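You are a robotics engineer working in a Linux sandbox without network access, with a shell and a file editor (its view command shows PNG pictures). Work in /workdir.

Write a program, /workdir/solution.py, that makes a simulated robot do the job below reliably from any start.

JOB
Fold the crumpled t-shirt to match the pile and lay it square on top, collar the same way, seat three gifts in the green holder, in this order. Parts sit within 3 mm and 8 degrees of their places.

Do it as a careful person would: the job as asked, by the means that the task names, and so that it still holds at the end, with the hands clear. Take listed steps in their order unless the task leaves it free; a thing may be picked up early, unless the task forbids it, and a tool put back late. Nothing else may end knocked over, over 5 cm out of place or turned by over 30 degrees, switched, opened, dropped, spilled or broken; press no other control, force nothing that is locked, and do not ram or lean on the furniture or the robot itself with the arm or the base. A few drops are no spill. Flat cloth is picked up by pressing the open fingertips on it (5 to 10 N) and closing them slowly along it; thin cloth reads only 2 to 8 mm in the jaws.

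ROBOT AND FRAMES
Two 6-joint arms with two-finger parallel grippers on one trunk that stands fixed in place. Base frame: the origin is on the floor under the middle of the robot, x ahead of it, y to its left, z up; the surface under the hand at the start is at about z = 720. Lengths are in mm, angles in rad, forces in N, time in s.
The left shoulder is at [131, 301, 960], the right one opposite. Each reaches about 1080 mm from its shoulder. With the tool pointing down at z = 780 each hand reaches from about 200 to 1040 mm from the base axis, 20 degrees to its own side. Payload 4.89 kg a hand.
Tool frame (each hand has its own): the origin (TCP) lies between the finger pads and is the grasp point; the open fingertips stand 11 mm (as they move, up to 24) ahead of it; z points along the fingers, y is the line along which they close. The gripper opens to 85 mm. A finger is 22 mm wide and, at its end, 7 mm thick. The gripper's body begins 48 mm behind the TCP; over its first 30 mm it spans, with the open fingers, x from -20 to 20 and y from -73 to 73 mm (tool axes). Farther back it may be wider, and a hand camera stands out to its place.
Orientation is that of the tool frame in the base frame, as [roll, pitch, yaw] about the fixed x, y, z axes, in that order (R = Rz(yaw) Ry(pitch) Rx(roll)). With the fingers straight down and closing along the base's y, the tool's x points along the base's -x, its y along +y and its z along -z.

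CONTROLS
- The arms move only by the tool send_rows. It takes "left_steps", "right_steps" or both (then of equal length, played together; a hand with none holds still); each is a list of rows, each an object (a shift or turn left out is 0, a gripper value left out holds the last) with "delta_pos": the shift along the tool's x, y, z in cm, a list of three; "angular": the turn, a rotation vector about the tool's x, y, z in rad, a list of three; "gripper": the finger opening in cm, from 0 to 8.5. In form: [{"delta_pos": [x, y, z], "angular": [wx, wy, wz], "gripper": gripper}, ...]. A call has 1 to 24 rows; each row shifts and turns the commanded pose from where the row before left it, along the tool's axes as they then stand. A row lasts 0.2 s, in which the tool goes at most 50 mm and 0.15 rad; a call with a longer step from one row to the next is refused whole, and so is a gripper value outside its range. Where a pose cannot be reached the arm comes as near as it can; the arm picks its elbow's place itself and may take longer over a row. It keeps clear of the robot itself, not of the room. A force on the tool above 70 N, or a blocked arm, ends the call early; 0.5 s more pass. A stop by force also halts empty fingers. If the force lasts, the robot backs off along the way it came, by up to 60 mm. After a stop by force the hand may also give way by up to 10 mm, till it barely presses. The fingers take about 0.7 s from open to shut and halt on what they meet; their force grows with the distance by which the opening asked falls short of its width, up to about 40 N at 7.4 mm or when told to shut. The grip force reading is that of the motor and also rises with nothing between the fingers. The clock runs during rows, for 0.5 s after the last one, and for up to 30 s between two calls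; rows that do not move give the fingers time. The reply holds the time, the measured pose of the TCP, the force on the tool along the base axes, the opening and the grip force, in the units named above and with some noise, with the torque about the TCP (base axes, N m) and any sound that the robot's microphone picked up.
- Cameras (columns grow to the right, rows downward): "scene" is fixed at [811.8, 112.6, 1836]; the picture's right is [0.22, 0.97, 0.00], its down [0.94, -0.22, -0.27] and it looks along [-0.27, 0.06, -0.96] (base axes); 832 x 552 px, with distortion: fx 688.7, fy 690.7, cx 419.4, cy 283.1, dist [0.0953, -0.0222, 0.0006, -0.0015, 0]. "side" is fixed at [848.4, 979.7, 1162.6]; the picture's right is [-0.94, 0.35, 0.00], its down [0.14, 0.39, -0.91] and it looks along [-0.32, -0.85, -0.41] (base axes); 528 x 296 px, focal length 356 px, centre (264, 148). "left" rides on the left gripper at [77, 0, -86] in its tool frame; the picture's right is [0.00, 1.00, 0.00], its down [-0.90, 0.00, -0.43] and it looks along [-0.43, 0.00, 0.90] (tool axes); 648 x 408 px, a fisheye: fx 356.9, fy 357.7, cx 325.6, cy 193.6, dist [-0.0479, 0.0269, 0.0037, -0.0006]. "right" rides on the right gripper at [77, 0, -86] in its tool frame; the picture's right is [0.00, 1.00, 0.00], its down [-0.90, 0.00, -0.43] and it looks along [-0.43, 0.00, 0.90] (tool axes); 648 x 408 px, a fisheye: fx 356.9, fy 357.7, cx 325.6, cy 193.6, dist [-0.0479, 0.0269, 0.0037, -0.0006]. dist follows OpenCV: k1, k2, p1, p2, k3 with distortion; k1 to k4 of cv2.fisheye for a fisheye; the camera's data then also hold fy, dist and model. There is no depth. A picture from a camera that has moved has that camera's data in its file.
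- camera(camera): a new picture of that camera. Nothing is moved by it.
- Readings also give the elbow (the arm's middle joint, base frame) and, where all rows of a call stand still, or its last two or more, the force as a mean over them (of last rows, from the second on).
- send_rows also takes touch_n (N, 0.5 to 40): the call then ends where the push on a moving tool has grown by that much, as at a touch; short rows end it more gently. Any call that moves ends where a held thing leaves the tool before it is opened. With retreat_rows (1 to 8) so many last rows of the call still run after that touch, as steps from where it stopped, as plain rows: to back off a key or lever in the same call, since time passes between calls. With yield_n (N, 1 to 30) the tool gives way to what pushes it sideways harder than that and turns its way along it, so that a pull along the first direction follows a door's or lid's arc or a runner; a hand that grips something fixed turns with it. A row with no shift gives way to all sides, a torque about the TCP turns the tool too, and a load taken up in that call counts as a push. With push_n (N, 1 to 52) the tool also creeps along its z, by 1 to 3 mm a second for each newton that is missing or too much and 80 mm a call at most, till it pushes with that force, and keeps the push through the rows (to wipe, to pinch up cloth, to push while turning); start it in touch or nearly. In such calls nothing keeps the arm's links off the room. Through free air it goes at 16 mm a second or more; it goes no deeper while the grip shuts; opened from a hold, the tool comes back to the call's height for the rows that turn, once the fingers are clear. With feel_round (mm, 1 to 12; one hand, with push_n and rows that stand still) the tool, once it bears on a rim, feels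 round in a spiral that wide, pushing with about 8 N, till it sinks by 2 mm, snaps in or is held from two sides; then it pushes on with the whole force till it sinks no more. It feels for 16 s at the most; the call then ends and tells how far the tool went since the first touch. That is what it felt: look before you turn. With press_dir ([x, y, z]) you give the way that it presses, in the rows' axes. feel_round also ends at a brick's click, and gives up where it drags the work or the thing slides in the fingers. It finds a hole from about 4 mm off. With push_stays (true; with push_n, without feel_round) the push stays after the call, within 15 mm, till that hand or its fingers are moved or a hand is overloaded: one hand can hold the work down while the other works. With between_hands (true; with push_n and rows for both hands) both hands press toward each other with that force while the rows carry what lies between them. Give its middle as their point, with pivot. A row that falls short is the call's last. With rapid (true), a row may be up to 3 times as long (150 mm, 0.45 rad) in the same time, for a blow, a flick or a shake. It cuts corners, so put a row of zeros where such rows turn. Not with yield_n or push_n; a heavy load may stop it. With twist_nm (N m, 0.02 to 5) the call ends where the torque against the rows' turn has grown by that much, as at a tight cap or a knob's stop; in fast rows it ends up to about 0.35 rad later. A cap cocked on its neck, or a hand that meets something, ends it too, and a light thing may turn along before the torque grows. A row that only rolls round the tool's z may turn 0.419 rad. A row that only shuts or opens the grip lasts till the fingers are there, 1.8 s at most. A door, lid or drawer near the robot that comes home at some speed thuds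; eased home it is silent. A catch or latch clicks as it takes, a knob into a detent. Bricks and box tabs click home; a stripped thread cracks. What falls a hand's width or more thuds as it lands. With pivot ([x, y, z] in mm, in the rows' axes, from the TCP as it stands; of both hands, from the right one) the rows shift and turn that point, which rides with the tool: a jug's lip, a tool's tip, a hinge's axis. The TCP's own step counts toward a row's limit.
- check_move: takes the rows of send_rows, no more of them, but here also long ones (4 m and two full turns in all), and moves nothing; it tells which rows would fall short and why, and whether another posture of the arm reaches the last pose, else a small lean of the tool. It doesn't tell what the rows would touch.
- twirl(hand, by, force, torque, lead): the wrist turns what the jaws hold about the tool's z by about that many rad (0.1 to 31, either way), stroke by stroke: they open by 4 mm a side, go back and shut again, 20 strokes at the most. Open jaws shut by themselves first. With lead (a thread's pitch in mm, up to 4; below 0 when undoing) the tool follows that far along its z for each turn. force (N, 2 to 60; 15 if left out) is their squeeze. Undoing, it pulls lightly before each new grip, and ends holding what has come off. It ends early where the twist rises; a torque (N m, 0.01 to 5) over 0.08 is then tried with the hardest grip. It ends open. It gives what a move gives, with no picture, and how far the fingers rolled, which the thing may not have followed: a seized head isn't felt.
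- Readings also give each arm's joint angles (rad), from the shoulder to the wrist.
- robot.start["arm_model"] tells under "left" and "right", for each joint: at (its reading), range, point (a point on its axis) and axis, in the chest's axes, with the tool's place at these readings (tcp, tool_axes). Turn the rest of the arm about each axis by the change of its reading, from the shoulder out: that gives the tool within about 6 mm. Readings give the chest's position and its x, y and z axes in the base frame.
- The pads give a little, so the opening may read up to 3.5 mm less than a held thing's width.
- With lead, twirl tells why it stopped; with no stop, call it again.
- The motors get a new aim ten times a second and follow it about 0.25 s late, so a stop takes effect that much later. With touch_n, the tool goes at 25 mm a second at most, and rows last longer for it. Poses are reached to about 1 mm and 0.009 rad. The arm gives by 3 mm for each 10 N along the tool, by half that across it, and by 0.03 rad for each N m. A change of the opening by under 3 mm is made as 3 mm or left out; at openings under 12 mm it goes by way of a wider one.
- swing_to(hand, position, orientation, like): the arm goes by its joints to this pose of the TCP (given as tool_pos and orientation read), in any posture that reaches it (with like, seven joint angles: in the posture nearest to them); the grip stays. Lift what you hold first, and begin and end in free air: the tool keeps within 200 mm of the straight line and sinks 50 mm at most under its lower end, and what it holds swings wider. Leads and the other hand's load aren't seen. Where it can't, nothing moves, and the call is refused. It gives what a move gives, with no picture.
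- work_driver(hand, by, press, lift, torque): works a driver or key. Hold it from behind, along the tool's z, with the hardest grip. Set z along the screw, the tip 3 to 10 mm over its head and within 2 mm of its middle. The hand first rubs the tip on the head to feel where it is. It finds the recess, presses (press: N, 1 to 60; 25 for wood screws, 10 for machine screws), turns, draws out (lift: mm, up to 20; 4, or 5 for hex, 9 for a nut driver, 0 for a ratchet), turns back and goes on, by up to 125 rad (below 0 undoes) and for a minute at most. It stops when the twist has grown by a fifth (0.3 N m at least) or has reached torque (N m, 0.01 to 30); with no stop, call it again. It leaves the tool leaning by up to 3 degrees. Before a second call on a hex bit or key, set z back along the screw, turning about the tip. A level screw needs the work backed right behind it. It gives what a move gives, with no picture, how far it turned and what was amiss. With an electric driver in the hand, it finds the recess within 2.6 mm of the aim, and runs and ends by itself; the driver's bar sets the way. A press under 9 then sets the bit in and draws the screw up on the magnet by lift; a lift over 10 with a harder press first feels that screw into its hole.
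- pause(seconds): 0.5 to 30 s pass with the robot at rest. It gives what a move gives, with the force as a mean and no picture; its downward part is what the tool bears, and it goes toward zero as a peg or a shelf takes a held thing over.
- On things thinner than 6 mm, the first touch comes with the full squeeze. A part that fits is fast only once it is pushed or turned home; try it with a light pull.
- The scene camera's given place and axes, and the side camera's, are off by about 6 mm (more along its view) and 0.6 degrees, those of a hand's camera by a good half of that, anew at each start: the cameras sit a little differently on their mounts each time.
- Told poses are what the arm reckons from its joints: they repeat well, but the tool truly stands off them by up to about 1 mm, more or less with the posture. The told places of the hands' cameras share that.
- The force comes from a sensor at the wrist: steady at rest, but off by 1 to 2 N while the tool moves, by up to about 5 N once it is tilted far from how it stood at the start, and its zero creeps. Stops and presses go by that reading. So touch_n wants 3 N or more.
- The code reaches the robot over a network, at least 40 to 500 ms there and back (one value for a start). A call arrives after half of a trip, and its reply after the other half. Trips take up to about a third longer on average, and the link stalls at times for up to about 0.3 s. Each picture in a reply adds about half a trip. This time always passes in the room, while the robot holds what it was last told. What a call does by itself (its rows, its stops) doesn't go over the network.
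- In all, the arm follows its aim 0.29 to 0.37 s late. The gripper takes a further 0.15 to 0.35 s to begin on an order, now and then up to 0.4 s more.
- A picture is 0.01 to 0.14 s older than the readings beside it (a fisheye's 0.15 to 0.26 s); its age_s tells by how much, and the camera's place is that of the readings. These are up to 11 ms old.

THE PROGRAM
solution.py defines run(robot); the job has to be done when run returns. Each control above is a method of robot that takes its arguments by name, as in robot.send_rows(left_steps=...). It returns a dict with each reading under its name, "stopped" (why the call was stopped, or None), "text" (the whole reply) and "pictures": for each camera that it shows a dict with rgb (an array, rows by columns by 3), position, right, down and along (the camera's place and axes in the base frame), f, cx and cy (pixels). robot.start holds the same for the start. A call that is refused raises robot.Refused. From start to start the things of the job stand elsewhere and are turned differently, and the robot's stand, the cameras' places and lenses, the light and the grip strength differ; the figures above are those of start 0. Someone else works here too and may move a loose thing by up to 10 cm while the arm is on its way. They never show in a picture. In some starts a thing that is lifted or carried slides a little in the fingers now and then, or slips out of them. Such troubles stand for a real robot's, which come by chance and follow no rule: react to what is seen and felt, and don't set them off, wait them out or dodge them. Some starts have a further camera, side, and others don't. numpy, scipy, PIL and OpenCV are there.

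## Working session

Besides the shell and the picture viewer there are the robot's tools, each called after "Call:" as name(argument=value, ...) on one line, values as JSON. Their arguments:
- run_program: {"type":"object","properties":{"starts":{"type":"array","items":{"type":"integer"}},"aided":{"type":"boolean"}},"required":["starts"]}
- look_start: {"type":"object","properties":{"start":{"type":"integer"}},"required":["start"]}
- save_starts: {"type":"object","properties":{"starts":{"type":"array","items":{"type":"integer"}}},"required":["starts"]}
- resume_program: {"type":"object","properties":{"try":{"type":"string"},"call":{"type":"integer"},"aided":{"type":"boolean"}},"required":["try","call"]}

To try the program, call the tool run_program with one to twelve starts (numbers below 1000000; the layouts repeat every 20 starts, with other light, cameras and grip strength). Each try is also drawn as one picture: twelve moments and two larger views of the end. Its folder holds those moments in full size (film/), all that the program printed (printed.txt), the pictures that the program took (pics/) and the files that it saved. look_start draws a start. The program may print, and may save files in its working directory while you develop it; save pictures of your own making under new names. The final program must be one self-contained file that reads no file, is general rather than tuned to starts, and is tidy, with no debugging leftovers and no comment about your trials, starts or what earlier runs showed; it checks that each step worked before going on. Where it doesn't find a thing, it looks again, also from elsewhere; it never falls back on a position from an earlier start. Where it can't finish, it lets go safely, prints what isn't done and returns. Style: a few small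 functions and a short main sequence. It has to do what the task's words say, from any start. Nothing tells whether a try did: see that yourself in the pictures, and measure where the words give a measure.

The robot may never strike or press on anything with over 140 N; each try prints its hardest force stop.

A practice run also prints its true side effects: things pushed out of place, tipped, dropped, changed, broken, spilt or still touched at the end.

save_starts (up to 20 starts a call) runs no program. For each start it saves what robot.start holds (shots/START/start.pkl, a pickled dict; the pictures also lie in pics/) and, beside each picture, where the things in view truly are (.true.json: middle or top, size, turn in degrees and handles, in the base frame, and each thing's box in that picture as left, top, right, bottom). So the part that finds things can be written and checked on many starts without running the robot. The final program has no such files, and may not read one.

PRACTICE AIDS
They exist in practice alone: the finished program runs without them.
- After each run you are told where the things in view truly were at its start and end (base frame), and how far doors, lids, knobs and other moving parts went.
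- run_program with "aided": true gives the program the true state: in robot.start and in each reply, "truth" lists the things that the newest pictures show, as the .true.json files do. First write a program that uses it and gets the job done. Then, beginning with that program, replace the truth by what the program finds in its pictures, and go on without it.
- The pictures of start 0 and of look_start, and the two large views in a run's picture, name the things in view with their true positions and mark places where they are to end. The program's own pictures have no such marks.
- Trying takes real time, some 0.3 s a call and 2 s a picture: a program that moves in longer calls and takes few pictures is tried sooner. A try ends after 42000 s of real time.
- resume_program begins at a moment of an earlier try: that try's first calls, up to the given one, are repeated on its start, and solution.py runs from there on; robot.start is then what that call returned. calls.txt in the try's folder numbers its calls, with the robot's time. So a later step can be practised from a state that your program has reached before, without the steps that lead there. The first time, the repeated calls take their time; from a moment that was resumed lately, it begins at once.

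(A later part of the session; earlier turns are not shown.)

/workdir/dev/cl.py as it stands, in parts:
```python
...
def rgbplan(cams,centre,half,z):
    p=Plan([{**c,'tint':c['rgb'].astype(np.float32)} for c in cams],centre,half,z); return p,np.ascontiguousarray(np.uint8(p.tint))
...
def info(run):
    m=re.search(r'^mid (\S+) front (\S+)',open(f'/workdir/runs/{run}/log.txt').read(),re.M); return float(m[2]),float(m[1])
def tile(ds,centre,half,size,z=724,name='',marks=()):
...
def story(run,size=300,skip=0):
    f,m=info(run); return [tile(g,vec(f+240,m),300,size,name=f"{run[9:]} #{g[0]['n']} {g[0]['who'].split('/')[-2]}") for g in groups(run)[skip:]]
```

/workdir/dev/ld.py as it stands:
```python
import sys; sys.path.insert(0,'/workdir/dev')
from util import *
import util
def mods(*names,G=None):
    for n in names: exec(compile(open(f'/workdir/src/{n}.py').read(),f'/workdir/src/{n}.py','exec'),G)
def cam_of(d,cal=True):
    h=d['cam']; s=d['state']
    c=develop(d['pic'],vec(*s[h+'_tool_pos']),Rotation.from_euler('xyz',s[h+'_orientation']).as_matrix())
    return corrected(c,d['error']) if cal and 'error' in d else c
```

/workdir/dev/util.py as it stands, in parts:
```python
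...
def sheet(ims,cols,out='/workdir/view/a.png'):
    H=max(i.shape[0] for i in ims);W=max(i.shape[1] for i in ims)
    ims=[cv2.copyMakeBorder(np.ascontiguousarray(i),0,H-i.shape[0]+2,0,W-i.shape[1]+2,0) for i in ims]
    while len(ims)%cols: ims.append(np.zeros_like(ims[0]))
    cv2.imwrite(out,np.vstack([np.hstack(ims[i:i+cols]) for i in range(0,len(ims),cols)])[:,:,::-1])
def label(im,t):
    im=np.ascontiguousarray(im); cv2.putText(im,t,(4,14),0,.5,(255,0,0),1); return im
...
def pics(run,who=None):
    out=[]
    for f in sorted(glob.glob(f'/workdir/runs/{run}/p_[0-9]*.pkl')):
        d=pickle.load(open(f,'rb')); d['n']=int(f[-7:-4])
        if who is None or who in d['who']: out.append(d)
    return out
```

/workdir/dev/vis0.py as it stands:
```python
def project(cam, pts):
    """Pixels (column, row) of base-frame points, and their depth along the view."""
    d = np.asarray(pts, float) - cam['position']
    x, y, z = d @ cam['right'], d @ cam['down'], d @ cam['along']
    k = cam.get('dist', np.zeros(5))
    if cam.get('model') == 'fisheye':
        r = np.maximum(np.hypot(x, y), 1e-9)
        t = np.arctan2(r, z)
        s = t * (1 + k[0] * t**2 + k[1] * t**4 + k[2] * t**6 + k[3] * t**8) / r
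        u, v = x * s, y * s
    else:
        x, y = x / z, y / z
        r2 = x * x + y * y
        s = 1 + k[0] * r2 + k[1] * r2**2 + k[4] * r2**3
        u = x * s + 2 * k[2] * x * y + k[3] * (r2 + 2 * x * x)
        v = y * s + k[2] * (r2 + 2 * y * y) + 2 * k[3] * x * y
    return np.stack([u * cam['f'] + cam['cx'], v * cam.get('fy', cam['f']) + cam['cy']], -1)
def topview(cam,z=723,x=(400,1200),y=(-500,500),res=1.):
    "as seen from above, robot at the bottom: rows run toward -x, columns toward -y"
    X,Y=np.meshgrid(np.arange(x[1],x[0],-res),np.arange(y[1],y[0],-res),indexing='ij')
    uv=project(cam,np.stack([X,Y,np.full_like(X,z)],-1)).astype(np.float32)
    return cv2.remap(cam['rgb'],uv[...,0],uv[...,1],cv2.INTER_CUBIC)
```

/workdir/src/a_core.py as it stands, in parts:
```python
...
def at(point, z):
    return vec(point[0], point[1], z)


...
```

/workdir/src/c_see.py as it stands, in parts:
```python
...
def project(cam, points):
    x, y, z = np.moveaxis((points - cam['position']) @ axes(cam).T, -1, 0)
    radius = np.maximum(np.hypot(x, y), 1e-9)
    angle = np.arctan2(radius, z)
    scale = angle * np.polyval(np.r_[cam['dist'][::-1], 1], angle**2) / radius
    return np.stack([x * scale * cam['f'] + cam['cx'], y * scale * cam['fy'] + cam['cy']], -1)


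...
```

```bash
cd /workdir; for s in 123 126 127 137 122 133 131 134; do echo "== $s"; grep '^gift' runs/011_start$s/log.txt | sed "s/'name'.*'centre'://; s/'size'.*'yaw'/yaw/; s/'foot_top_z'.*//; s/ \+/ /g" | cut -c6-170 | head -9; done
```

```text
== 123
toothbrush case [928.7 378.2 0. ] 90.1 139.4 24.5 True 720.0 | pocket [800. 371.6 0. ] { [933.0, 378.0, 731.0], yaw: -90.0, 'tilt': 0, 
toothbrush case [588.3 -59.3 0. ] 90.0 140.6 22.3 True 720.0 | pocket [800. 371.6 0. ] { [588.0, -60.0, 731.0], yaw: -90.0, 'tilt': 0, 
toothbrush case [799.9 371.1 0. ] 89.5 146.6 23.3 True 720.0 | pocket [799.9 371.3 0. ] { [800.0, 371.0, 744.0], yaw: -90.0, 'tilt': 0, 
toothpaste [645. 371.5 0. ] 90.0 100.6 21.9 True 728.0 | pocket [739.9 404.4 0. ] { [645.0, 372.0, 742.0], yaw: -90.0, 'tilt': 0, 
toothpaste [772.3 200.3 0. ] 89.8 96.5 21.5 True 720.0 | pocket [739.1 404.6 0. ] { [773.0, 200.0, 734.0], yaw: -90.0, 'tilt': 0, 
toothpaste [573. -16.6 0. ] 89.9 96.6 21.9 True 720.0 | pocket [738.8 404.5 0. ] { [573.0, -17.0, 734.0], yaw: -90.0, 'tilt': 0, 
toothpaste [771.5 201.5 0. ] 90.0 96.8 21.0 True 720.0 | pocket [738.8 404.4 0. ] { [772.0, 201.0, 734.0], yaw: -90.0, 'tilt': 0, 
toothpaste [564.9 -11.5 0. ] 90.0 96.4 21.9 True 720.0 | pocket [739.2 404.7 0. ] { [565.0, -11.0, 734.0], yaw: -90.0, 'tilt': 0, 
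toothpaste [773. 199.4 0. ] 90.3 96.3 21.8 True 720.0 | pocket [737.9 404.5 0. ] { [773.0, 200.0, 734.0], yaw: -90.0, 'tilt': 0, 
== 126
toothbrush case [609.4 443.9 0. ] -173.4 143.3 22.8 True 728.0 | pocket [858.9 375.5 0. ] { [610.0, 445.0, 739.0], yaw: -174.0, 'tilt': 0, 
toothbrush case [859.2 375. 0. ] 93.9 148.2 23.4 True 728.0 | pocket [859. 375.7 0. ] { [859.0, 375.0, 744.0], yaw: 94.0, 'tilt': 0, 
toothpaste [704.6 364. 0. ] 94.1 100.4 22.8 True 728.0 | pocket [796.9 404. 0. ] { [705.0, 364.0, 742.0], yaw: -86.0, 'tilt': 0, 
toothpaste [702.6 -68.3 0. ] 89.4 98.2 22.1 True 720.0 | pocket [796.7 403.8 0. ] { [703.0, -68.0, 734.0], yaw: -90.0, 'tilt': 0, 
toothpaste [693. 330.1 0. ] 89.9 99.7 21.9 True 728.0 | pocket [796.7 404. 0. ] { [693.0, 330.0, 742.0], yaw: -90.0, 'tilt': 0, 
toothpaste [702.1 -68.3 0. ] 89.7 97.5 21.7 True 720.0 | pocket [796.5 403.9 0. ] { [702.0, -68.0, 734.0], yaw: -90.0, 'tilt': 0, 
toothpaste [679. 328.6 0. ] 90.0 100.6 21.9 True 728.0 | pocket [796.6 403.9 0. ] { [680.0, 329.0, 742.0], yaw: -90.0, 'tilt': 0, 
toothpaste [703. -69.6 0. ] 90.0 98.5 21.9 True 720.0 | pocket [796.7 403.9 0. ] { [703.0, -70.0, 734.0], yaw: -90.0, 'tilt': 0, 
toothpaste [677. 328.7 0. ] 89.9 100.5 21.9 True 728.0 | pocket [796.7 403.8 0. ] { [677.0, 329.0, 742.0], yaw: -90.0, 'tilt': 0, 
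== 127
toothbrush case [602. 329.7 0. ] 108.7 144.3 21.9 True 728.0 | pocket [849.9 323.1 0. ] { [603.0, 328.0, 739.0], yaw: 108.0, 'tilt': 0, 
toothbrush case [849.5 322.8 0. ] 90.1 147.7 22.8 True 720.0 | pocket [850. 323.2 0. ] { [850.0, 321.0, 744.0], yaw: 90.0, 'tilt': 0, 
toothpaste [695. 322.9 0. ] 90.0 99.7 21.9 True 728.0 | pocket [789.6 355.8 0. ] { [695.0, 322.0, 742.0], yaw: -90.0, 'tilt': 0, 
toothpaste [822.9 149. 0. ] 89.9 97.2 21.8 True 720.0 | pocket [789.6 355.8 0. ] { [823.0, 147.0, 734.0], yaw: -90.0, 'tilt': 0, 
toothpaste [615.9 -66.3 0. ] 90.5 103.2 23.4 True 728.0 | pocket [789.7 355.8 0. ] { [617.0, -67.0, 752.0], yaw: -90.0, 'tilt': 11, 
toothpaste [643. 23.5 0. ] 83.7 102.0 25.4 True 720.0 | pocket [789.6 355.7 0. ] { [645.0, 22.0, 752.0], yaw: -96.0, 'tilt': 15, 
toothpaste [795.2 356.7 0. ] 90.8 102.3 21.0 True 728.0 | pocket [789.6 355.5 0. ] { [791.0, 355.0, 751.0], yaw: -90.0, 'tilt': 19, 
toothpaste [796.4 130. 0. ] 90.1 97.3 20.9 True 720.0 | pocket [794.2 356.1 0. ] { [796.0, 128.0, 734.0], yaw: -90.0, 'tilt': 0, 
toothpaste [824.5 -5.5 0. ] 90.0 96.8 21.0 True 720.0 | pocket [794.1 356. 0. ] { [825.0, -8.0, 734.0], yaw: -90.0, 'tilt': 0, 
== 137
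toothbrush case [528.9 271.8 0. ] 89.6 143.9 21.1 True 728.0 | pocket [749. 271.1 0. ] { [530.0, 272.0, 739.0], yaw: -90.0, 'tilt': 0, 
toothbrush case [748.9 271.5 0. ] 89.8 147.8 23.6 True 728.0 | pocket [748.9 271.5 0. ] { [750.0, 271.0, 744.0], yaw: -90.0, 'tilt': 0, 
toothpaste [594. 271.6 0. ] 90.0 100.7 21.9 True 728.0 | pocket [689. 304.6 0. ] { [595.0, 272.0, 742.0], yaw: -90.0, 'tilt': 0, 
toothpaste [533.8 -89.6 0. ] 89.7 97.6 21.6 True 720.0 | pocket [689. 304.5 0. ] { [535.0, -90.0, 734.0], yaw: -90.0, 'tilt': 0, 
toothpaste [701.2 94.9 0. ] 90.3 98.5 21.6 True 720.0 | pocket [689.3 304.7 0. ] { [703.0, 95.0, 734.0], yaw: -90.0, 'tilt': 0, 
toothpaste [532.9 -90.6 0. ] 89.7 97.4 21.7 True 720.0 | pocket [688.9 304.1 0. ] { [534.0, -91.0, 734.0], yaw: -90.0, 'tilt': 0, 
toothpaste [700. 95.3 0. ] 90.2 97.9 21.8 True 720.0 | pocket [689. 304.6 0. ] { [701.0, 95.0, 734.0], yaw: -90.0, 'tilt': 0, 
toothpaste [533.5 -92. 0. ] 90.0 97.8 21.0 True 720.0 | pocket [689.3 304.3 0. ] { [535.0, -92.0, 734.0], yaw: -90.0, 'tilt': 0, 
toothpaste [698.5 96.5 0. ] 89.5 98.3 22.0 True 720.0 | pocket [688. 304. 0.] { [700.0, 97.0, 734.0], yaw: -90.0, 'tilt': 0, 
== 122
toothbrush case [583.6 308.4 0. ] 93.7 143.3 21.4 True 728.0 | pocket [801.7 323.4 0. ] { [584.0, 308.0, 739.0], yaw: -86.0, 'tilt': 0, 
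toothbrush case [801.6 323.6 0. ] 93.7 147.1 23.5 True 728.0 | pocket [802.2 323.3 0. ] { [802.0, 323.0, 744.0], yaw: -86.0, 'tilt': 0, 
toothpaste [973.5 344.5 0. ] 90.0 96.8 21.0 True 728.0 | pocket [739.9 352.1 0. ] { [976.0, 344.0, 734.0], yaw: -90.0, 'tilt': 0, 
toothpaste [638.3 275.8 0. ] 90.3 106.8 23.5 True 728.0 | pocket [550.1 313.5 0. ] { [638.0, 275.0, 756.0], yaw: -90.0, 'tilt': 0, 
toothpaste [716. 280.9 0. ] 90.0 99.5 21.9 True 728.0 | pocket [550.4 313.3 0. ] { [716.0, 281.0, 742.0], yaw: -90.0, 'tilt': 0, 
toothpaste [862.5 163.5 0. ] 90.0 96.8 21.0 True 720.0 | pocket [550.4 313.8 0. ] { [864.0, 163.0, 734.0], yaw: -90.0, 'tilt': 0, 
toothpaste [706.5 281.2 0. ] 90.3 98.7 22.4 True 728.0 | pocket [550.5 313. 0. ] { [707.0, 280.0, 742.0], yaw: -90.0, 'tilt': 0, 
toothpaste [863. 162. 0.] 89.6 97.0 21.7 True 720.0 | pocket [550.5 313.2 0. ] { [865.0, 162.0, 734.0], yaw: -90.0, 'tilt': 0, 
toothpaste [706. 280.6 0. ] 90.1 100.4 21.9 True 728.0 | pocket [551. 313.4 0. ] { [707.0, 280.0, 742.0], yaw: -90.0, 'tilt': 0, 
== 133
toothbrush case [965.5 395.3 0. ] 90.5 139.9 25.9 True 728.0 | pocket [847.8 370.9 0. ] { [971.0, 395.0, 731.0], yaw: -90.0, 'tilt': 0, 
toothbrush case [ 685.4 -104.8 0. ] 89.4 140.8 22.3 True 720.0 | pocket [847.8 370.6 0. ] { [686.0, -105.0, 731.0], yaw: -90.0, 'tilt': 0, 
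toothbrush case [862.8 169.4 0. ] 95.5 142.0 22.6 True 720.0 | pocket [847.9 370.8 0. ] { [864.0, 168.0, 736.0], yaw: -85.0, 'tilt': 4, 
toothbrush case [ 683.4 -106.1 0. ] 89.9 142.1 22.3 True 720.0 | pocket [848.3 370.8 0. ] { [684.0, -106.0, 731.0], yaw: -90.0, 'tilt': 0, 
toothbrush case [865. 164.2 0. ] 93.2 142.7 22.6 True 720.0 | pocket [848. 370.9 0. ] { [866.0, 162.0, 736.0], yaw: -88.0, 'tilt': 4, 
toothbrush case [ 685.1 -107.3 0. ] 89.7 142.1 21.5 True 720.0 | pocket [847.9 370.8 0. ] { [685.0, -107.0, 731.0], yaw: -90.0, 'tilt': 0, 
toothbrush case [859.9 174.8 0. ] 103.7 142.7 22.4 True 720.0 | pocket [847.9 370.9 0. ] { [861.0, 173.0, 736.0], yaw: -77.0, 'tilt': 4, 
toothbrush case [ 683.3 -106.4 0. ] 89.1 142.7 21.4 True 720.0 | pocket [848. 370.8 0. ] { [683.0, -106.0, 731.0], yaw: -90.0, 'tilt': 0, 
toothbrush case [866.7 166.8 0. ] 89.0 142.1 22.6 True 720.0 | pocket [847.7 370.9 0. ] { [868.0, 165.0, 736.0], yaw: -92.0, 'tilt': 4, 
== 131
toothbrush case [561.3 293.7 0. ] 87.4 141.7 20.3 False 728.0 | pocket [848.6 271.1 0. ] { [562.0, 295.0, 732.0], yaw: -93.0, 'tilt': 90, 
toothbrush case [ 654.4 -201.2 0. ] 89.6 142.3 20.0 False 720.0 | pocket [848.9 271.1 0. ] { [654.0, -200.0, 732.0], yaw: -90.0, 'tilt': 90, 
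toothbrush case [ 762.2 -253.2 0. ] 90.3 143.1 19.5 False 728.0 | pocket [848.8 271.1 0. ] { [763.0, -254.0, 732.0], yaw: -90.0, 'tilt': 90, 
toothbrush case [ 635.4 -203.7 0. ] 89.5 141.8 22.0 False 720.0 | pocket [849. 271. 0.] { [636.0, -203.0, 731.0], yaw: -90.0, 'tilt': 180, 
toothbrush case [ 734.6 -257.6 0. ] 87.5 140.8 21.8 False 728.0 | pocket [848.9 271.1 0. ] { [735.0, -257.0, 731.0], yaw: -92.0, 'tilt': 180, 
toothbrush case [ 651. -196.7 0. ] 89.9 141.6 21.8 False 720.0 | pocket [849.1 271.2 0. ] { [639.0, -195.0, 738.0], yaw: -90.0, 'tilt': 127, 
toothbrush case [ 756.9 -253.2 0. ] 89.8 141.0 21.6 False 728.0 | pocket [848.9 271.1 0. ] { [748.0, -254.0, 744.0], yaw: -90.0, 'tilt': 127, 
toothbrush case [ 651.6 -203.4 0. ] 89.6 140.7 22.1 False 720.0 | pocket [849. 271.2 0. ] { [652.0, -203.0, 731.0], yaw: -90.0, 'tilt': 180, 
toothbrush case [ 759.5 -256.4 0. ] 89.5 140.8 21.9 False 728.0 | pocket [849. 271.3 0. ] { [751.0, -256.0, 743.0], yaw: -90.0, 'tilt': 127, 
== 134
toothbrush case [540.6 487.3 0. ] 133.6 144.4 22.2 True 728.0 | pocket [800.7 470.7 0. ] { [541.0, 487.0, 739.0], yaw: 134.0, 'tilt': 0, 
toothbrush case [931.6 404.3 0. ] 90.2 140.1 24.2 True 720.0 | pocket [800.5 470.8 0. ] { [935.0, 404.0, 731.0], yaw: 90.0, 'tilt': 0, 
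toothbrush case [ 876.9 -181.4 0. ] 95.9 159.1 21.8 False 728.0 | pocket [800.8 470.7 0. ] { [872.0, -182.0, 761.0], yaw: 96.0, 'tilt': 90, 
toothbrush case [882.1 340.2 0. ] 106.9 142.8 20.0 False 720.0 | pocket [800.6 470.7 0. ] { [883.0, 339.0, 735.0], yaw: 107.0, 'tilt': 90, 
toothbrush case [939.1 476. 0. ] 88.1 141.2 24.0 False 720.0 | pocket [800.6 470.8 0. ] { [942.0, 476.0, 732.0], yaw: 88.0, 'tilt': 90, 
```

```bash
cd /workdir; for s in 137 123 139; do echo "== $s"; awk '/^gift toothp/{f=1} f' runs/011_start$s/log.txt | grep -v 'CAM' | grep -v 'overview\|find_pocket\|measure\|park\|^gift' | cut -c1-170 | head -18; done; echo; awk '/^gift toothb/{f=1} f' runs/011_start133/log.txt | grep -v 'CAM' | grep -v 'overview\|find_pocket\|measure\|park\|^gift' | cut -c1-170 | sed -n 6,20p
```

```text
== 137
#146 seat/take T2129 c263.2  L[594 272 799] F[0 1 0] w46.3 g0
#147 seat/take T2132 c265.9  L[594 272 761] F[-0 0 -0] w46.3 g0
#148 seat/take T2134 c267.5  L[594 272 761] F[-0 0 1] w29.5 g22
#149 seat/lower T2137 c270.1  L[689 305 785] F[-0 0 -1] w29.5 g23
#150 seat/lower T2141 c272.2 stopped in row 7 (left hand): the force on the tool changed by as much as was asked; the c L[689 305 776] F[0 1 0] w29.5 g22
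#151 seat/set_down/lower T2175 c276.0  L[531 -89 773] F[-0 0 -0] w29.5 g22
#152 seat/set_down/lower T2179 c278.8 stopped in row 10 (left hand): the force on the tool changed by as much as was asked; the  L[534 -90 754] F[-0 1 1] w29.5 g22
#153 seat/set_down/let_go T2181 c280.2  L[534 -90 754] F[0 0 0] w44.8 g0
#154 seat/set_down/let_go T2183 c282.1  L[533 -90 818] F[-0 1 0] w44.8 g0
#165 seat/take T2204 c299.7  L[534 -90 798] F[0 1 0] w45.6 g0
#166 seat/take T2206 c302.7  L[534 -89 753] F[-0 0 0] w45.6 g0
#167 seat/take T2209 c305.0  L[534 -89 753] F[-0 0 1] w29.5 g21
#168 seat/lower T2251 c308.9  L[688 305 786] F[-0 0 -0] w29.5 g21
#169 seat/lower T2254 c311.0 stopped in row 7 (left hand): the force on the tool changed by as much as was asked; the c L[688 304 775] F[0 1 0] w29.5 g21
#170 seat/set_down/lower T2258 c314.0  L[703 95 771] F[0 1 -0] w29.5 g21
#171 seat/set_down/lower T2262 c316.7 stopped in row 10 (left hand): the force on the tool changed by as much as was asked; the  L[702 95 753] F[0 0 1] w29.5 g21
#172 seat/set_down/let_go T2263 c318.1  L[702 96 753] F[-0 0 0] w43.5 g0
#173 seat/set_down/let_go T2265 c319.9  L[702 95 818] F[0 0 -0] w43.5 g0
== 123
#143 seat/take T2205 c267.1  L[644 372 799] F[0 -0 0] w46.0 g0
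#144 seat/take T2208 c269.7  L[646 371 761] F[0 -0 0] w46.0 g0
#145 seat/take T2210 c271.7  L[646 371 761] F[0 0 -0] w29.6 g17
#146 seat/lower T2214 c274.3  L[740 405 785] F[0 0 0] w29.6 g17
#147 seat/lower T2217 c276.5 stopped in row 8 (left hand): the force on the tool changed by as much as was asked; the c L[741 404 773] F[-0 0 0] w29.6 g17
#148 seat/set_down/lower T2221 c279.5  L[773 200 772] F[1 -0 -0] w29.6 g17
#149 seat/set_down/lower T2224 c282.2 stopped in row 10 (left hand): the force on the tool changed by as much as was asked; the  L[773 200 753] F[0 1 0] w29.6 g17
#150 seat/set_down/let_go T2226 c283.6  L[773 200 753] F[0 1 0] w43.6 g0
#151 seat/set_down/let_go T2227 c285.4  L[772 200 818] F[0 0 -0] w43.6 g0
#160 seat/take T2246 c300.1  L[772 200 799] F[0 0 0] w46.0 g0
#161 seat/take T2249 c303.1  L[772 200 753] F[0 -1 1] w46.0 g0
#162 seat/take T2251 c305.1  L[772 200 753] F[-0 -0 0] w29.6 g17
#163 seat/lower T2256 c308.1  L[739 404 785] F[-0 0 -0] w29.6 g17
#164 seat/lower T2260 c310.1 stopped in row 7 (left hand): the force on the tool changed by as much as was asked; the c L[739 405 775] F[2 0 0] w29.6 g17
#165 seat/set_down/lower T2286 c314.1  L[573 -18 772] F[1 -0 -0] w29.6 g17
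#166 seat/set_down/lower T2290 c316.8 stopped in row 10 (left hand): the force on the tool changed by as much as was asked; the  L[574 -17 753] F[1 0 0] w29.6 g17
#167 seat/set_down/let_go T2292 c318.1  L[573 -16 753] F[1 0 1] w43.6 g0
#168 seat/set_down/let_go T2293 c319.9  L[574 -16 818] F[-0 0 -0] w43.6 g0
== 139
#134 seat/take T2575 c235.7  L[694 271 799] F[-2 1 1] w46.4 g0
#135 seat/take T2579 c238.3  L[695 271 761] F[-2 1 1] w46.4 g0
#136 seat/take T2581 c240.3  L[695 271 761] F[-1 1 1] w29.6 g18
#137 seat/lower T2584 c242.8  L[790 304 785] F[-1 1 0] w29.6 g18
#138 seat/lower T2587 c244.9 stopped in row 7 (left hand): the force on the tool changed by as much as was asked; the c L[790 304 773] F[-1 0 -0] w29.6 g18
#139 seat/set_down/lower T2631 c248.4  L[659 -65 771] F[-1 1 -0] w29.6 g19
#140 seat/set_down/lower T2682 c251.2 stopped in row 10 (left hand): the force on the tool changed by as much as was asked; the  L[661 -65 753] F[-1 1 0] w29.6 g18
#141 seat/set_down/let_go T2687 c252.5  L[661 -65 753] F[-1 1 0] w43.6 g0
#142 seat/set_down/let_go T2689 c254.2  L[661 -65 818] F[-1 0 -0] w43.6 g0
#151 seat/take T2705 c268.5  L[662 -63 799] F[-1 0 1] w46.4 g0
#152 seat/take T2707 c271.4  L[661 -64 753] F[-2 1 0] w46.4 g0
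#153 seat/take T2716 c273.6  L[661 -64 753] F[-2 1 0] w29.6 g19
#154 seat/lower T2763 c277.3  L[789 305 783] F[-1 -0 -0] w29.6 g19
#155 seat/lower T2767 c279.6  L[789 304 767] F[-1 1 -1] w29.6 g18
#156 seat/let_go T2769 c280.9  L[789 304 768] F[-1 1 -0] w43.6 g0
#157 seat/let_go T2770 c282.7  L[789 304 832] F[-2 0 -0] w43.6 g0
#174 seat/take T2798 c307.7  R[643 -380 797] F[-1 0 0] w56.4 g0
#175 seat/take T2801 c310.2  R[642 -380 762] F[-1 -0 0] w56.4 g0

#144 seat/set_down/let_go T2830 c254.3  L[686 -105 762] F[1 -1 1] w38.0 g0
#145 seat/set_down/let_go T2832 c255.9  L[686 -105 827] F[1 0 -0] w38.0 g0
#154 seat/take T2848 c270.8  R[685 -105 793] F[0 0 0] w39.7 g0
#155 seat/take T2850 c273.4  R[686 -105 753] F[0 -0 0] w39.7 g0
#156 seat/take T2853 c275.4  R[686 -105 753] F[0 -0 1] w24.1 g23
#157 seat/set_down/lower T2890 c279.1  R[867 146 778] F[-0 1 6] w24.1 g24
FAILED: a motion was stopped: fell short
#158 seat/back_off T2927 c281.5  L[533 480 1080] F[0 -1 0] w60.3 g0 R[867 146 779] F[-1 -0 0] w60.0 g0
#170 seat/take T2949 c299.5  L[862 170 793] F[0 -0 1] w40.3 g0
#171 seat/take T2950 c302.1  L[863 169 753] F[1 0 -0] w40.3 g0
#172 seat/take T2960 c303.6  L[863 169 753] F[1 -0 1] w24.1 g23
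#173 seat/set_down/lower T2974 c307.1  L[684 -105 769] F[1 1 0] w24.1 g24
#174 seat/set_down/lower T2977 c309.5  L[684 -105 752] F[0 -0 4] w24.1 g23
#175 seat/set_down/let_go T2978 c310.8  L[684 -105 750] F[-0 -1 1] w38.0 g0
#176 seat/set_down/let_go T2980 c312.4  L[684 -105 814] F[0 -0 -0] w38.0 g0
```

```bash
cd /workdir; cat dev/util.py | head -40; cat > /tmp/h.py <<'E'
exec(open('/workdir/dev/cl.py').read())
ims=[]
for run in ('011_start137','011_start121'):
    ds=pics(run,'find_pocket')
    for d in (ds[0],ds[2],ds[-1]):
        t=d['truth'].get('gift holder'); c=np.array(t['centre'],float)
        plan,im=rgbplan([cam_of(d)],c,110,742)
        im=np.ascontiguousarray(cv2.resize(im[::-1,::-1],None,fx=2.2,fy=2.2,interpolation=cv2.INTER_CUBIC))[70:-70]
        ims.append(label(np.ascontiguousarray(im),f"{run[9:]} {d['n']} {c}"))
sheet(ims,3)
E
python /tmp/h.py
```

```text
import json,glob,numpy as np,cv2,pickle,os,sys
exec(open('/workdir/dev/vis0.py').read())
def load(f):
    f=f[:-4] if f.endswith('.png') else f
    c=json.load(open(f+'.json')); c={k:(np.array(v) if isinstance(v,list) else v) for k,v in c.items()}
    c['rgb']=cv2.imread(f+'.png')[:,:,::-1].copy(); return c
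def grid(im,x,y,res,step=50):
    im=np.ascontiguousarray(im)
    for X in range(int(np.ceil(x[0]/step))*step,int(x[1]),step):
        for Y in range(int(np.ceil(y[0]/step))*step,int(y[1]),step):
            cv2.drawMarker(im,(int((y[1]-Y)/res),int((x[1]-X)/res)),(255,0,0),cv2.MARKER_CROSS,5)
        if X%100==0: cv2.putText(im,str(X),(0,int((x[1]-X)/res)+4),0,.4,(255,255,255))
    for Y in range(int(np.ceil(y[0]/100))*100,int(y[1]),100): cv2.putText(im,str(Y),(int((y[1]-Y)/res)-12,im.shape[0]-4),0,.4,(255,255,255))
    return im
def sheet(ims,cols,out='/workdir/view/a.png'):
    H=max(i.shape[0] for i in ims);W=max(i.shape[1] for i in ims)
    ims=[cv2.copyMakeBorder(np.ascontiguousarray(i),0,H-i.shape[0]+2,0,W-i.shape[1]+2,0) for i in ims]
    while len(ims)%cols: ims.append(np.zeros_like(ims[0]))
    cv2.imwrite(out,np.vstack([np.hstack(ims[i:i+cols]) for i in range(0,len(ims),cols)])[:,:,::-1])
def label(im,t):
    im=np.ascontiguousarray(im); cv2.putText(im,t,(4,14),0,.5,(255,0,0),1); return im
def pk(run,name): return pickle.load(open(f'/workdir/runs/{run}/p_{name}.pkl','rb'))
def pn(run,n): return pickle.load(open(f'/workdir/runs/{run}/p_{n:03d}.pkl','rb'))
def pics(run,who=None):
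    out=[]
    for f in sorted(glob.glob(f'/workdir/runs/{run}/p_[0-9]*.pkl')):
        d=pickle.load(open(f,'rb')); d['n']=int(f[-7:-4])
        if who is None or who in d['who']: out.append(d)
    return out
```

View /workdir/view/a.png

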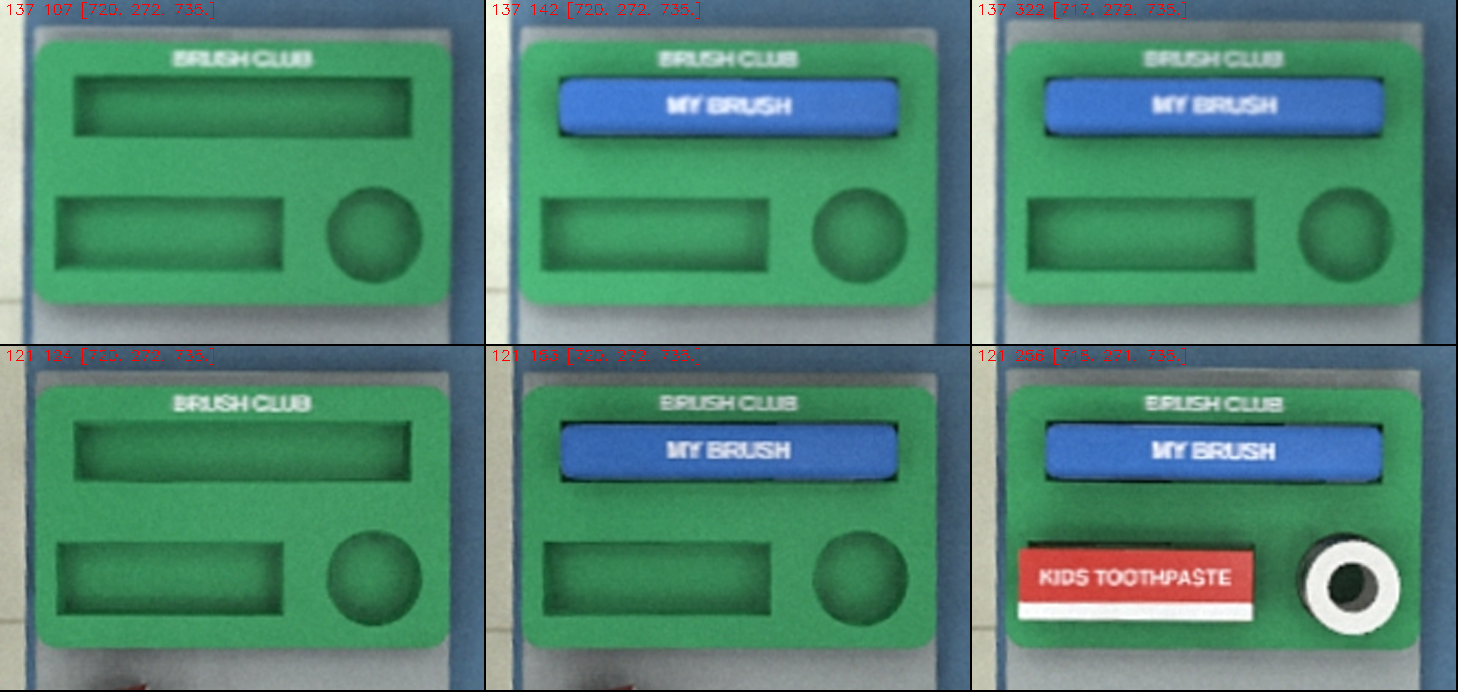

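```bash
cd /workdir; for s in 134 126 133 122; do echo "== $s"; grep -B7 -m1 'FAILED: the fingers\|FAILED: the cloth' runs/011_start$s/log.txt | cut -c1-210| sed 's/shirt_job.//'; done
cat > /tmp/h.py <<'E'
exec(open('/workdir/dev/cl.py').read())
ims=[]
for s in (134,126,133,122):
    run=f'011_start{s}'; f,m=info(run)
    ims.append(story(run,400)[-1])
for s in (134,126,133):
    run=f'011_start{s}'
    d=pics(run,'pinch')[-1]; ims.append(label(cv2.resize(d['pic']['rgb'][60:,100:548],(400,311)),f"{s} {d['n']} {d['cam']}"))
ims.append(story('011_start131',400)[-1])
sheet(ims,4)
E
python /tmp/h.py
```

```text
== 134
body [703. 170.   0.] -0.8 447.0 300.0 fill 1.0 logo 0
hem [926.5 167.    0. ] -0.6 300.0 over 2.9 fill 1.0
body [703. 170.   0.] -0.8 447.0 300.0 fill 1.0 logo 0
#61 fold_side/fold/pinch T1412 c115.4  L[896 309 782] F[1 1 0] w32.0 g0 R[557 382 782] F[0 0 0] w32.4 g0
#62 fold_side/fold/pinch T1436 c117.6  L[896 309 750] F[0 1 0] w32.0 g0 R[558 383 754] F[-3 -1 6] w32.8 g1
#63 fold_side/fold/pinch T1486 c119.5  L[900 293 748] F[0 2 6] w2.8 g36 R[558 369 754] F[-2 5 7] w0.0 g29
#64 fold_side/fold/pinch CAM left | 922 300 722 | 926 17 723 | 565 -39 730 | 575 395 732 | n 500 173 722 o0.94 top754
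FAILED: the fingers did not catch the cloth
== 126
#93 tuck_in/survey CAM left | 972 107 732 | 969 74 742 | 617 85 750 | 606 89 735 | n 556 82 722 o0.47 top757
#94 tuck_in/survey CAM right | 972 107 732 | 969 74 742 | 617 85 750 | 606 89 735 | n 556 82 722 o0.47 top757
over {'left': -3, 'right': -14}
#95 fold_half/fold/pinch T2375 c181.6  L[968 146 781] F[-1 1 2] w32.0 g0 R[964 1 782] F[0 0 -0] w31.7 g0
#96 fold_half/fold/pinch T2430 c184.7  L[970 146 749] F[0 2 5] w32.0 g0 R[962 0 750] F[0 0 -1] w31.7 g0
#97 fold_half/fold/pinch T2492 c186.7  L[955 143 750] F[2 2 6] w3.2 g41 R[952 9 746] F[1 -2 5] w0.0 g33
#98 fold_half/fold/pinch CAM left | 968 110 741 | 967 76 742 | 618 84 750 | 607 89 735 | n 558 80 722 o0.45 top757
FAILED: the fingers did not catch the cloth
== 133
#119 tuck_in/survey CAM left | 970 85 741 | 973 70 739 | 615 30 744 | 636 94 738 | n 558 72 722 o0.46 top754
#120 tuck_in/survey CAM right | 970 85 741 | 973 70 739 | 615 30 744 | 636 94 738 | n 558 72 722 o0.46 top754
over {'left': -4, 'right': -10}
#121 fold_half/fold/pinch T2543 c216.3  L[971 138 782] F[-0 1 0] w32.5 g0 R[971 -7 782] F[-1 -0 1] w32.5 g0
#122 fold_half/fold/pinch T2572 c218.5  L[971 137 749] F[-0 1 2] w32.5 g0 R[969 -7 749] F[-0 -1 2] w32.5 g0
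#123 fold_half/fold/pinch T2632 c220.4  L[957 133 749] F[1 2 6] w3.2 g48 R[958 0 748] F[-0 -2 6] w0.0 g40
#124 fold_half/fold/pinch CAM left | 972 81 743 | 976 68 740 | 621 29 744 | 641 93 738 | n 562 70 722 o0.45 top754
FAILED: the fingers did not catch the cloth
== 122
#105 survey T2124 c196.6  L[707 181 1139] F[-0 -1 0] w85.2 g0 R[707 -155 1138] F[-0 0 -0] w85.2 g0
#106 survey CAM left | 921 30 739 | 922 -135 722 | 567 -176 725 | 566 21 736 | n 505 9 722 o0.72 top751
#107 survey CAM right | 921 30 739 | 922 -135 722 | 567 -176 725 | 566 21 736 | n 505 9 722 o0.72 top751
#108 fold_side/fold/pinch T2129 c200.0  L[554 -179 780] F[-0 -2 0] w32.0 g0 R[892 -132 782] F[0 -1 1] w32.5 g0
#109 fold_side/fold/pinch T2164 c202.2  L[554 -180 749] F[-1 -1 0] w32.0 g0 R[893 -131 750] F[0 -1 2] w32.5 g0
#110 fold_side/fold/pinch T2261 c205.2  L[557 -164 748] F[-1 -0 7] w1.5 g0 R[895 -115 749] F[0 -0 7] w4.4 g5
#111 fold_side/fold/carry T2362 c208.5  L[562 20 756] F[-1 -2 2] w0.0 g28 R[898 -31 756] F[-1 -1 3] w4.4 g5
FAILED: the cloth slipped out of the fingers
```

View /workdir/view/a.png

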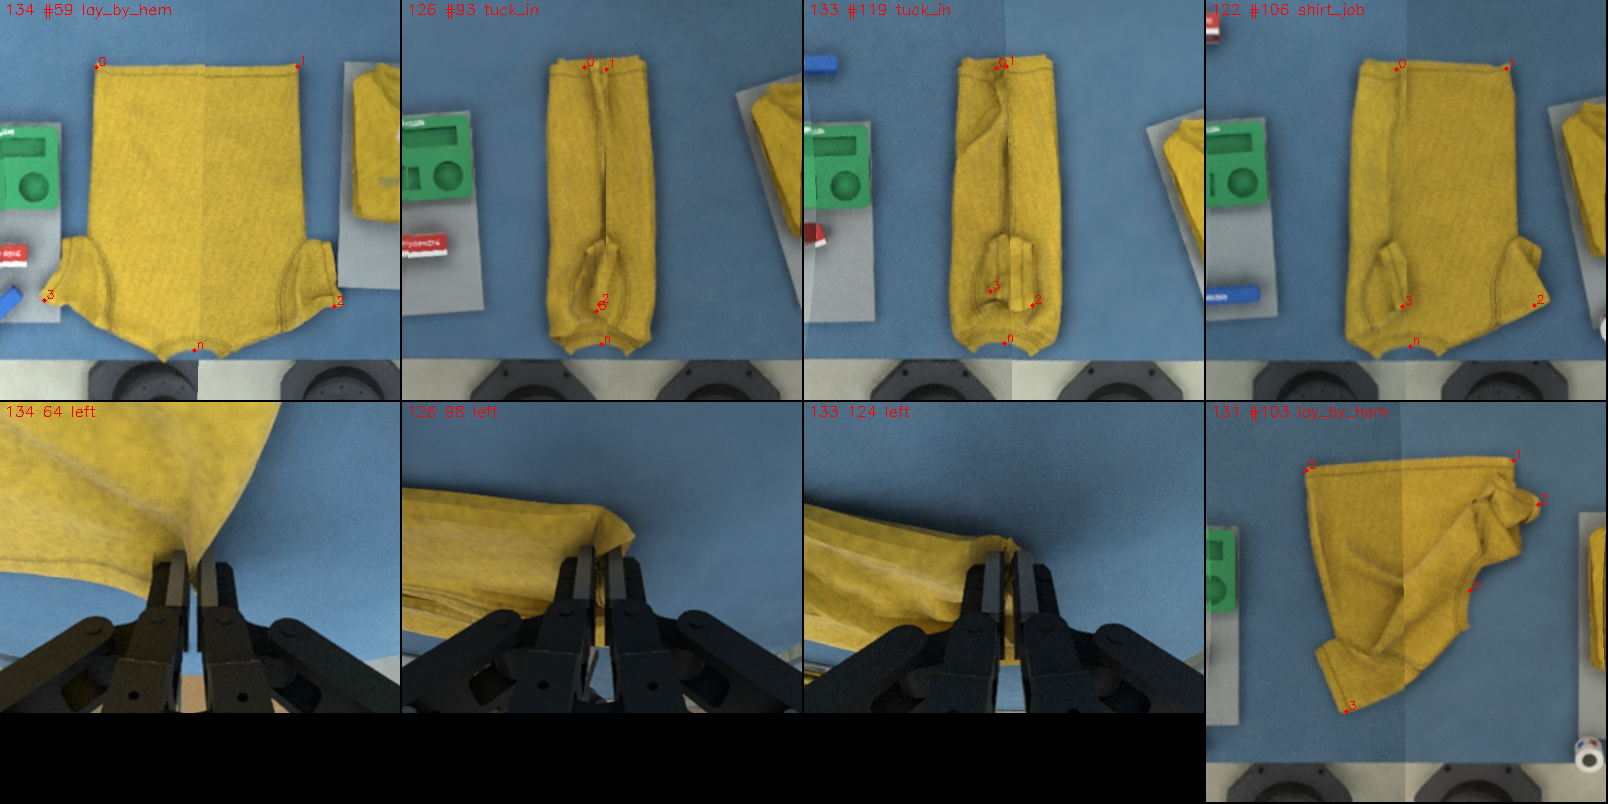

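```bash
cd /workdir; cat > /tmp/h.py <<'E'
exec(open('/workdir/dev/cl.py').read())
ims=[]
for s in (120,121,138):
    run=f'011_start{s}'; f,m=info(run)
    ds=[d for d in pics(run,'shirt_job') if 'seat' not in d['who']]
    top=[d for d in ds if d['who'].endswith('shirt_job/from_above')][-1]
    p=[d for d in ds if 'measure_pile' in d['who']][-1]
    c=np.array(p['truth']['folded yellow t-shirt']['centre'],float) if 'folded yellow t-shirt' in p['truth'] else np.array(top['truth']['yellow t-shirt']['centre'],float)
    print(s,c,top['truth']['yellow t-shirt'])
    t=tile([p],c,150,330,762,'pile'); ims.append(t)
    ims.append(tile([top],c,150,330,775,f'{s} top'))
    for d in (ds[-2],ds[-1]):
        q=project(cam_of(d),at(c,780)).astype(int); im=d['pic']['rgb']; x=np.clip(q[0]-165,0,318); y=np.clip(q[1]-180,0,78)
        ims.append(label(im[y:y+330,x:x+330].copy(),d['cam']))
    d=[d for d in ds if d['who'].endswith('stack')][-1]; ims.append(label(cv2.resize(d['pic']['rgb'][:,120:528],(330,330)),'hang'))
sheet(ims,5)
E
python /tmp/h.py
```

```text
120 [ 819. -236.  759.] {'name': 'yellow t-shirt', 'centre': [757.0, 106.0, 742.0], 'corners': [[760.0, 11.0, 736.0], [863.0, 137.0, 730.0], [701.0, 222.0, 725.0], [646.0, 88.0, 735.0]], 'top_z': 785.0, 'own_corners': [[706.0, 83.0, 723.0], [761.0, 112.0, 722.0], [790.0, 44.0, 721.0], [713.0, 221.0, 721.0]], 'lies_open': 0.22, 'neck': [802.0, 141.0, 722.0]}
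121 [ 694. -423.  759.] {'name': 'yellow t-shirt', 'centre': [686.0, -426.0, 784.0], 'corners': [[601.0, -519.0, 790.0], [790.0, -518.0, 787.0], [777.0, -324.0, 778.0], [581.0, -349.0, 792.0]], 'top_z': 803.0, 'own_corners': [[761.0, -382.0, 778.0], [754.0, -481.0, 779.0], [754.0, -443.0, 774.0], [738.0, -378.0, 788.0]], 'lies_open': 0.29, 'neck': [799.0, -411.0, 771.0]}
138 [ 827. -283.  759.] {'name': 'yellow t-shirt', 'centre': [818.0, -282.0, 782.0], 'corners': [[730.0, -386.0, 784.0], [927.0, -356.0, 781.0], [916.0, -179.0, 785.0], [713.0, -202.0, 783.0]], 'top_z': 801.0, 'own_corners': [[891.0, -215.0, 786.0], [904.0, -335.0, 779.0], [873.0, -319.0, 779.0], [864.0, -232.0, 786.0]], 'lies_open': 0.29, 'neck': [928.0, -266.0, 771.0]}
```

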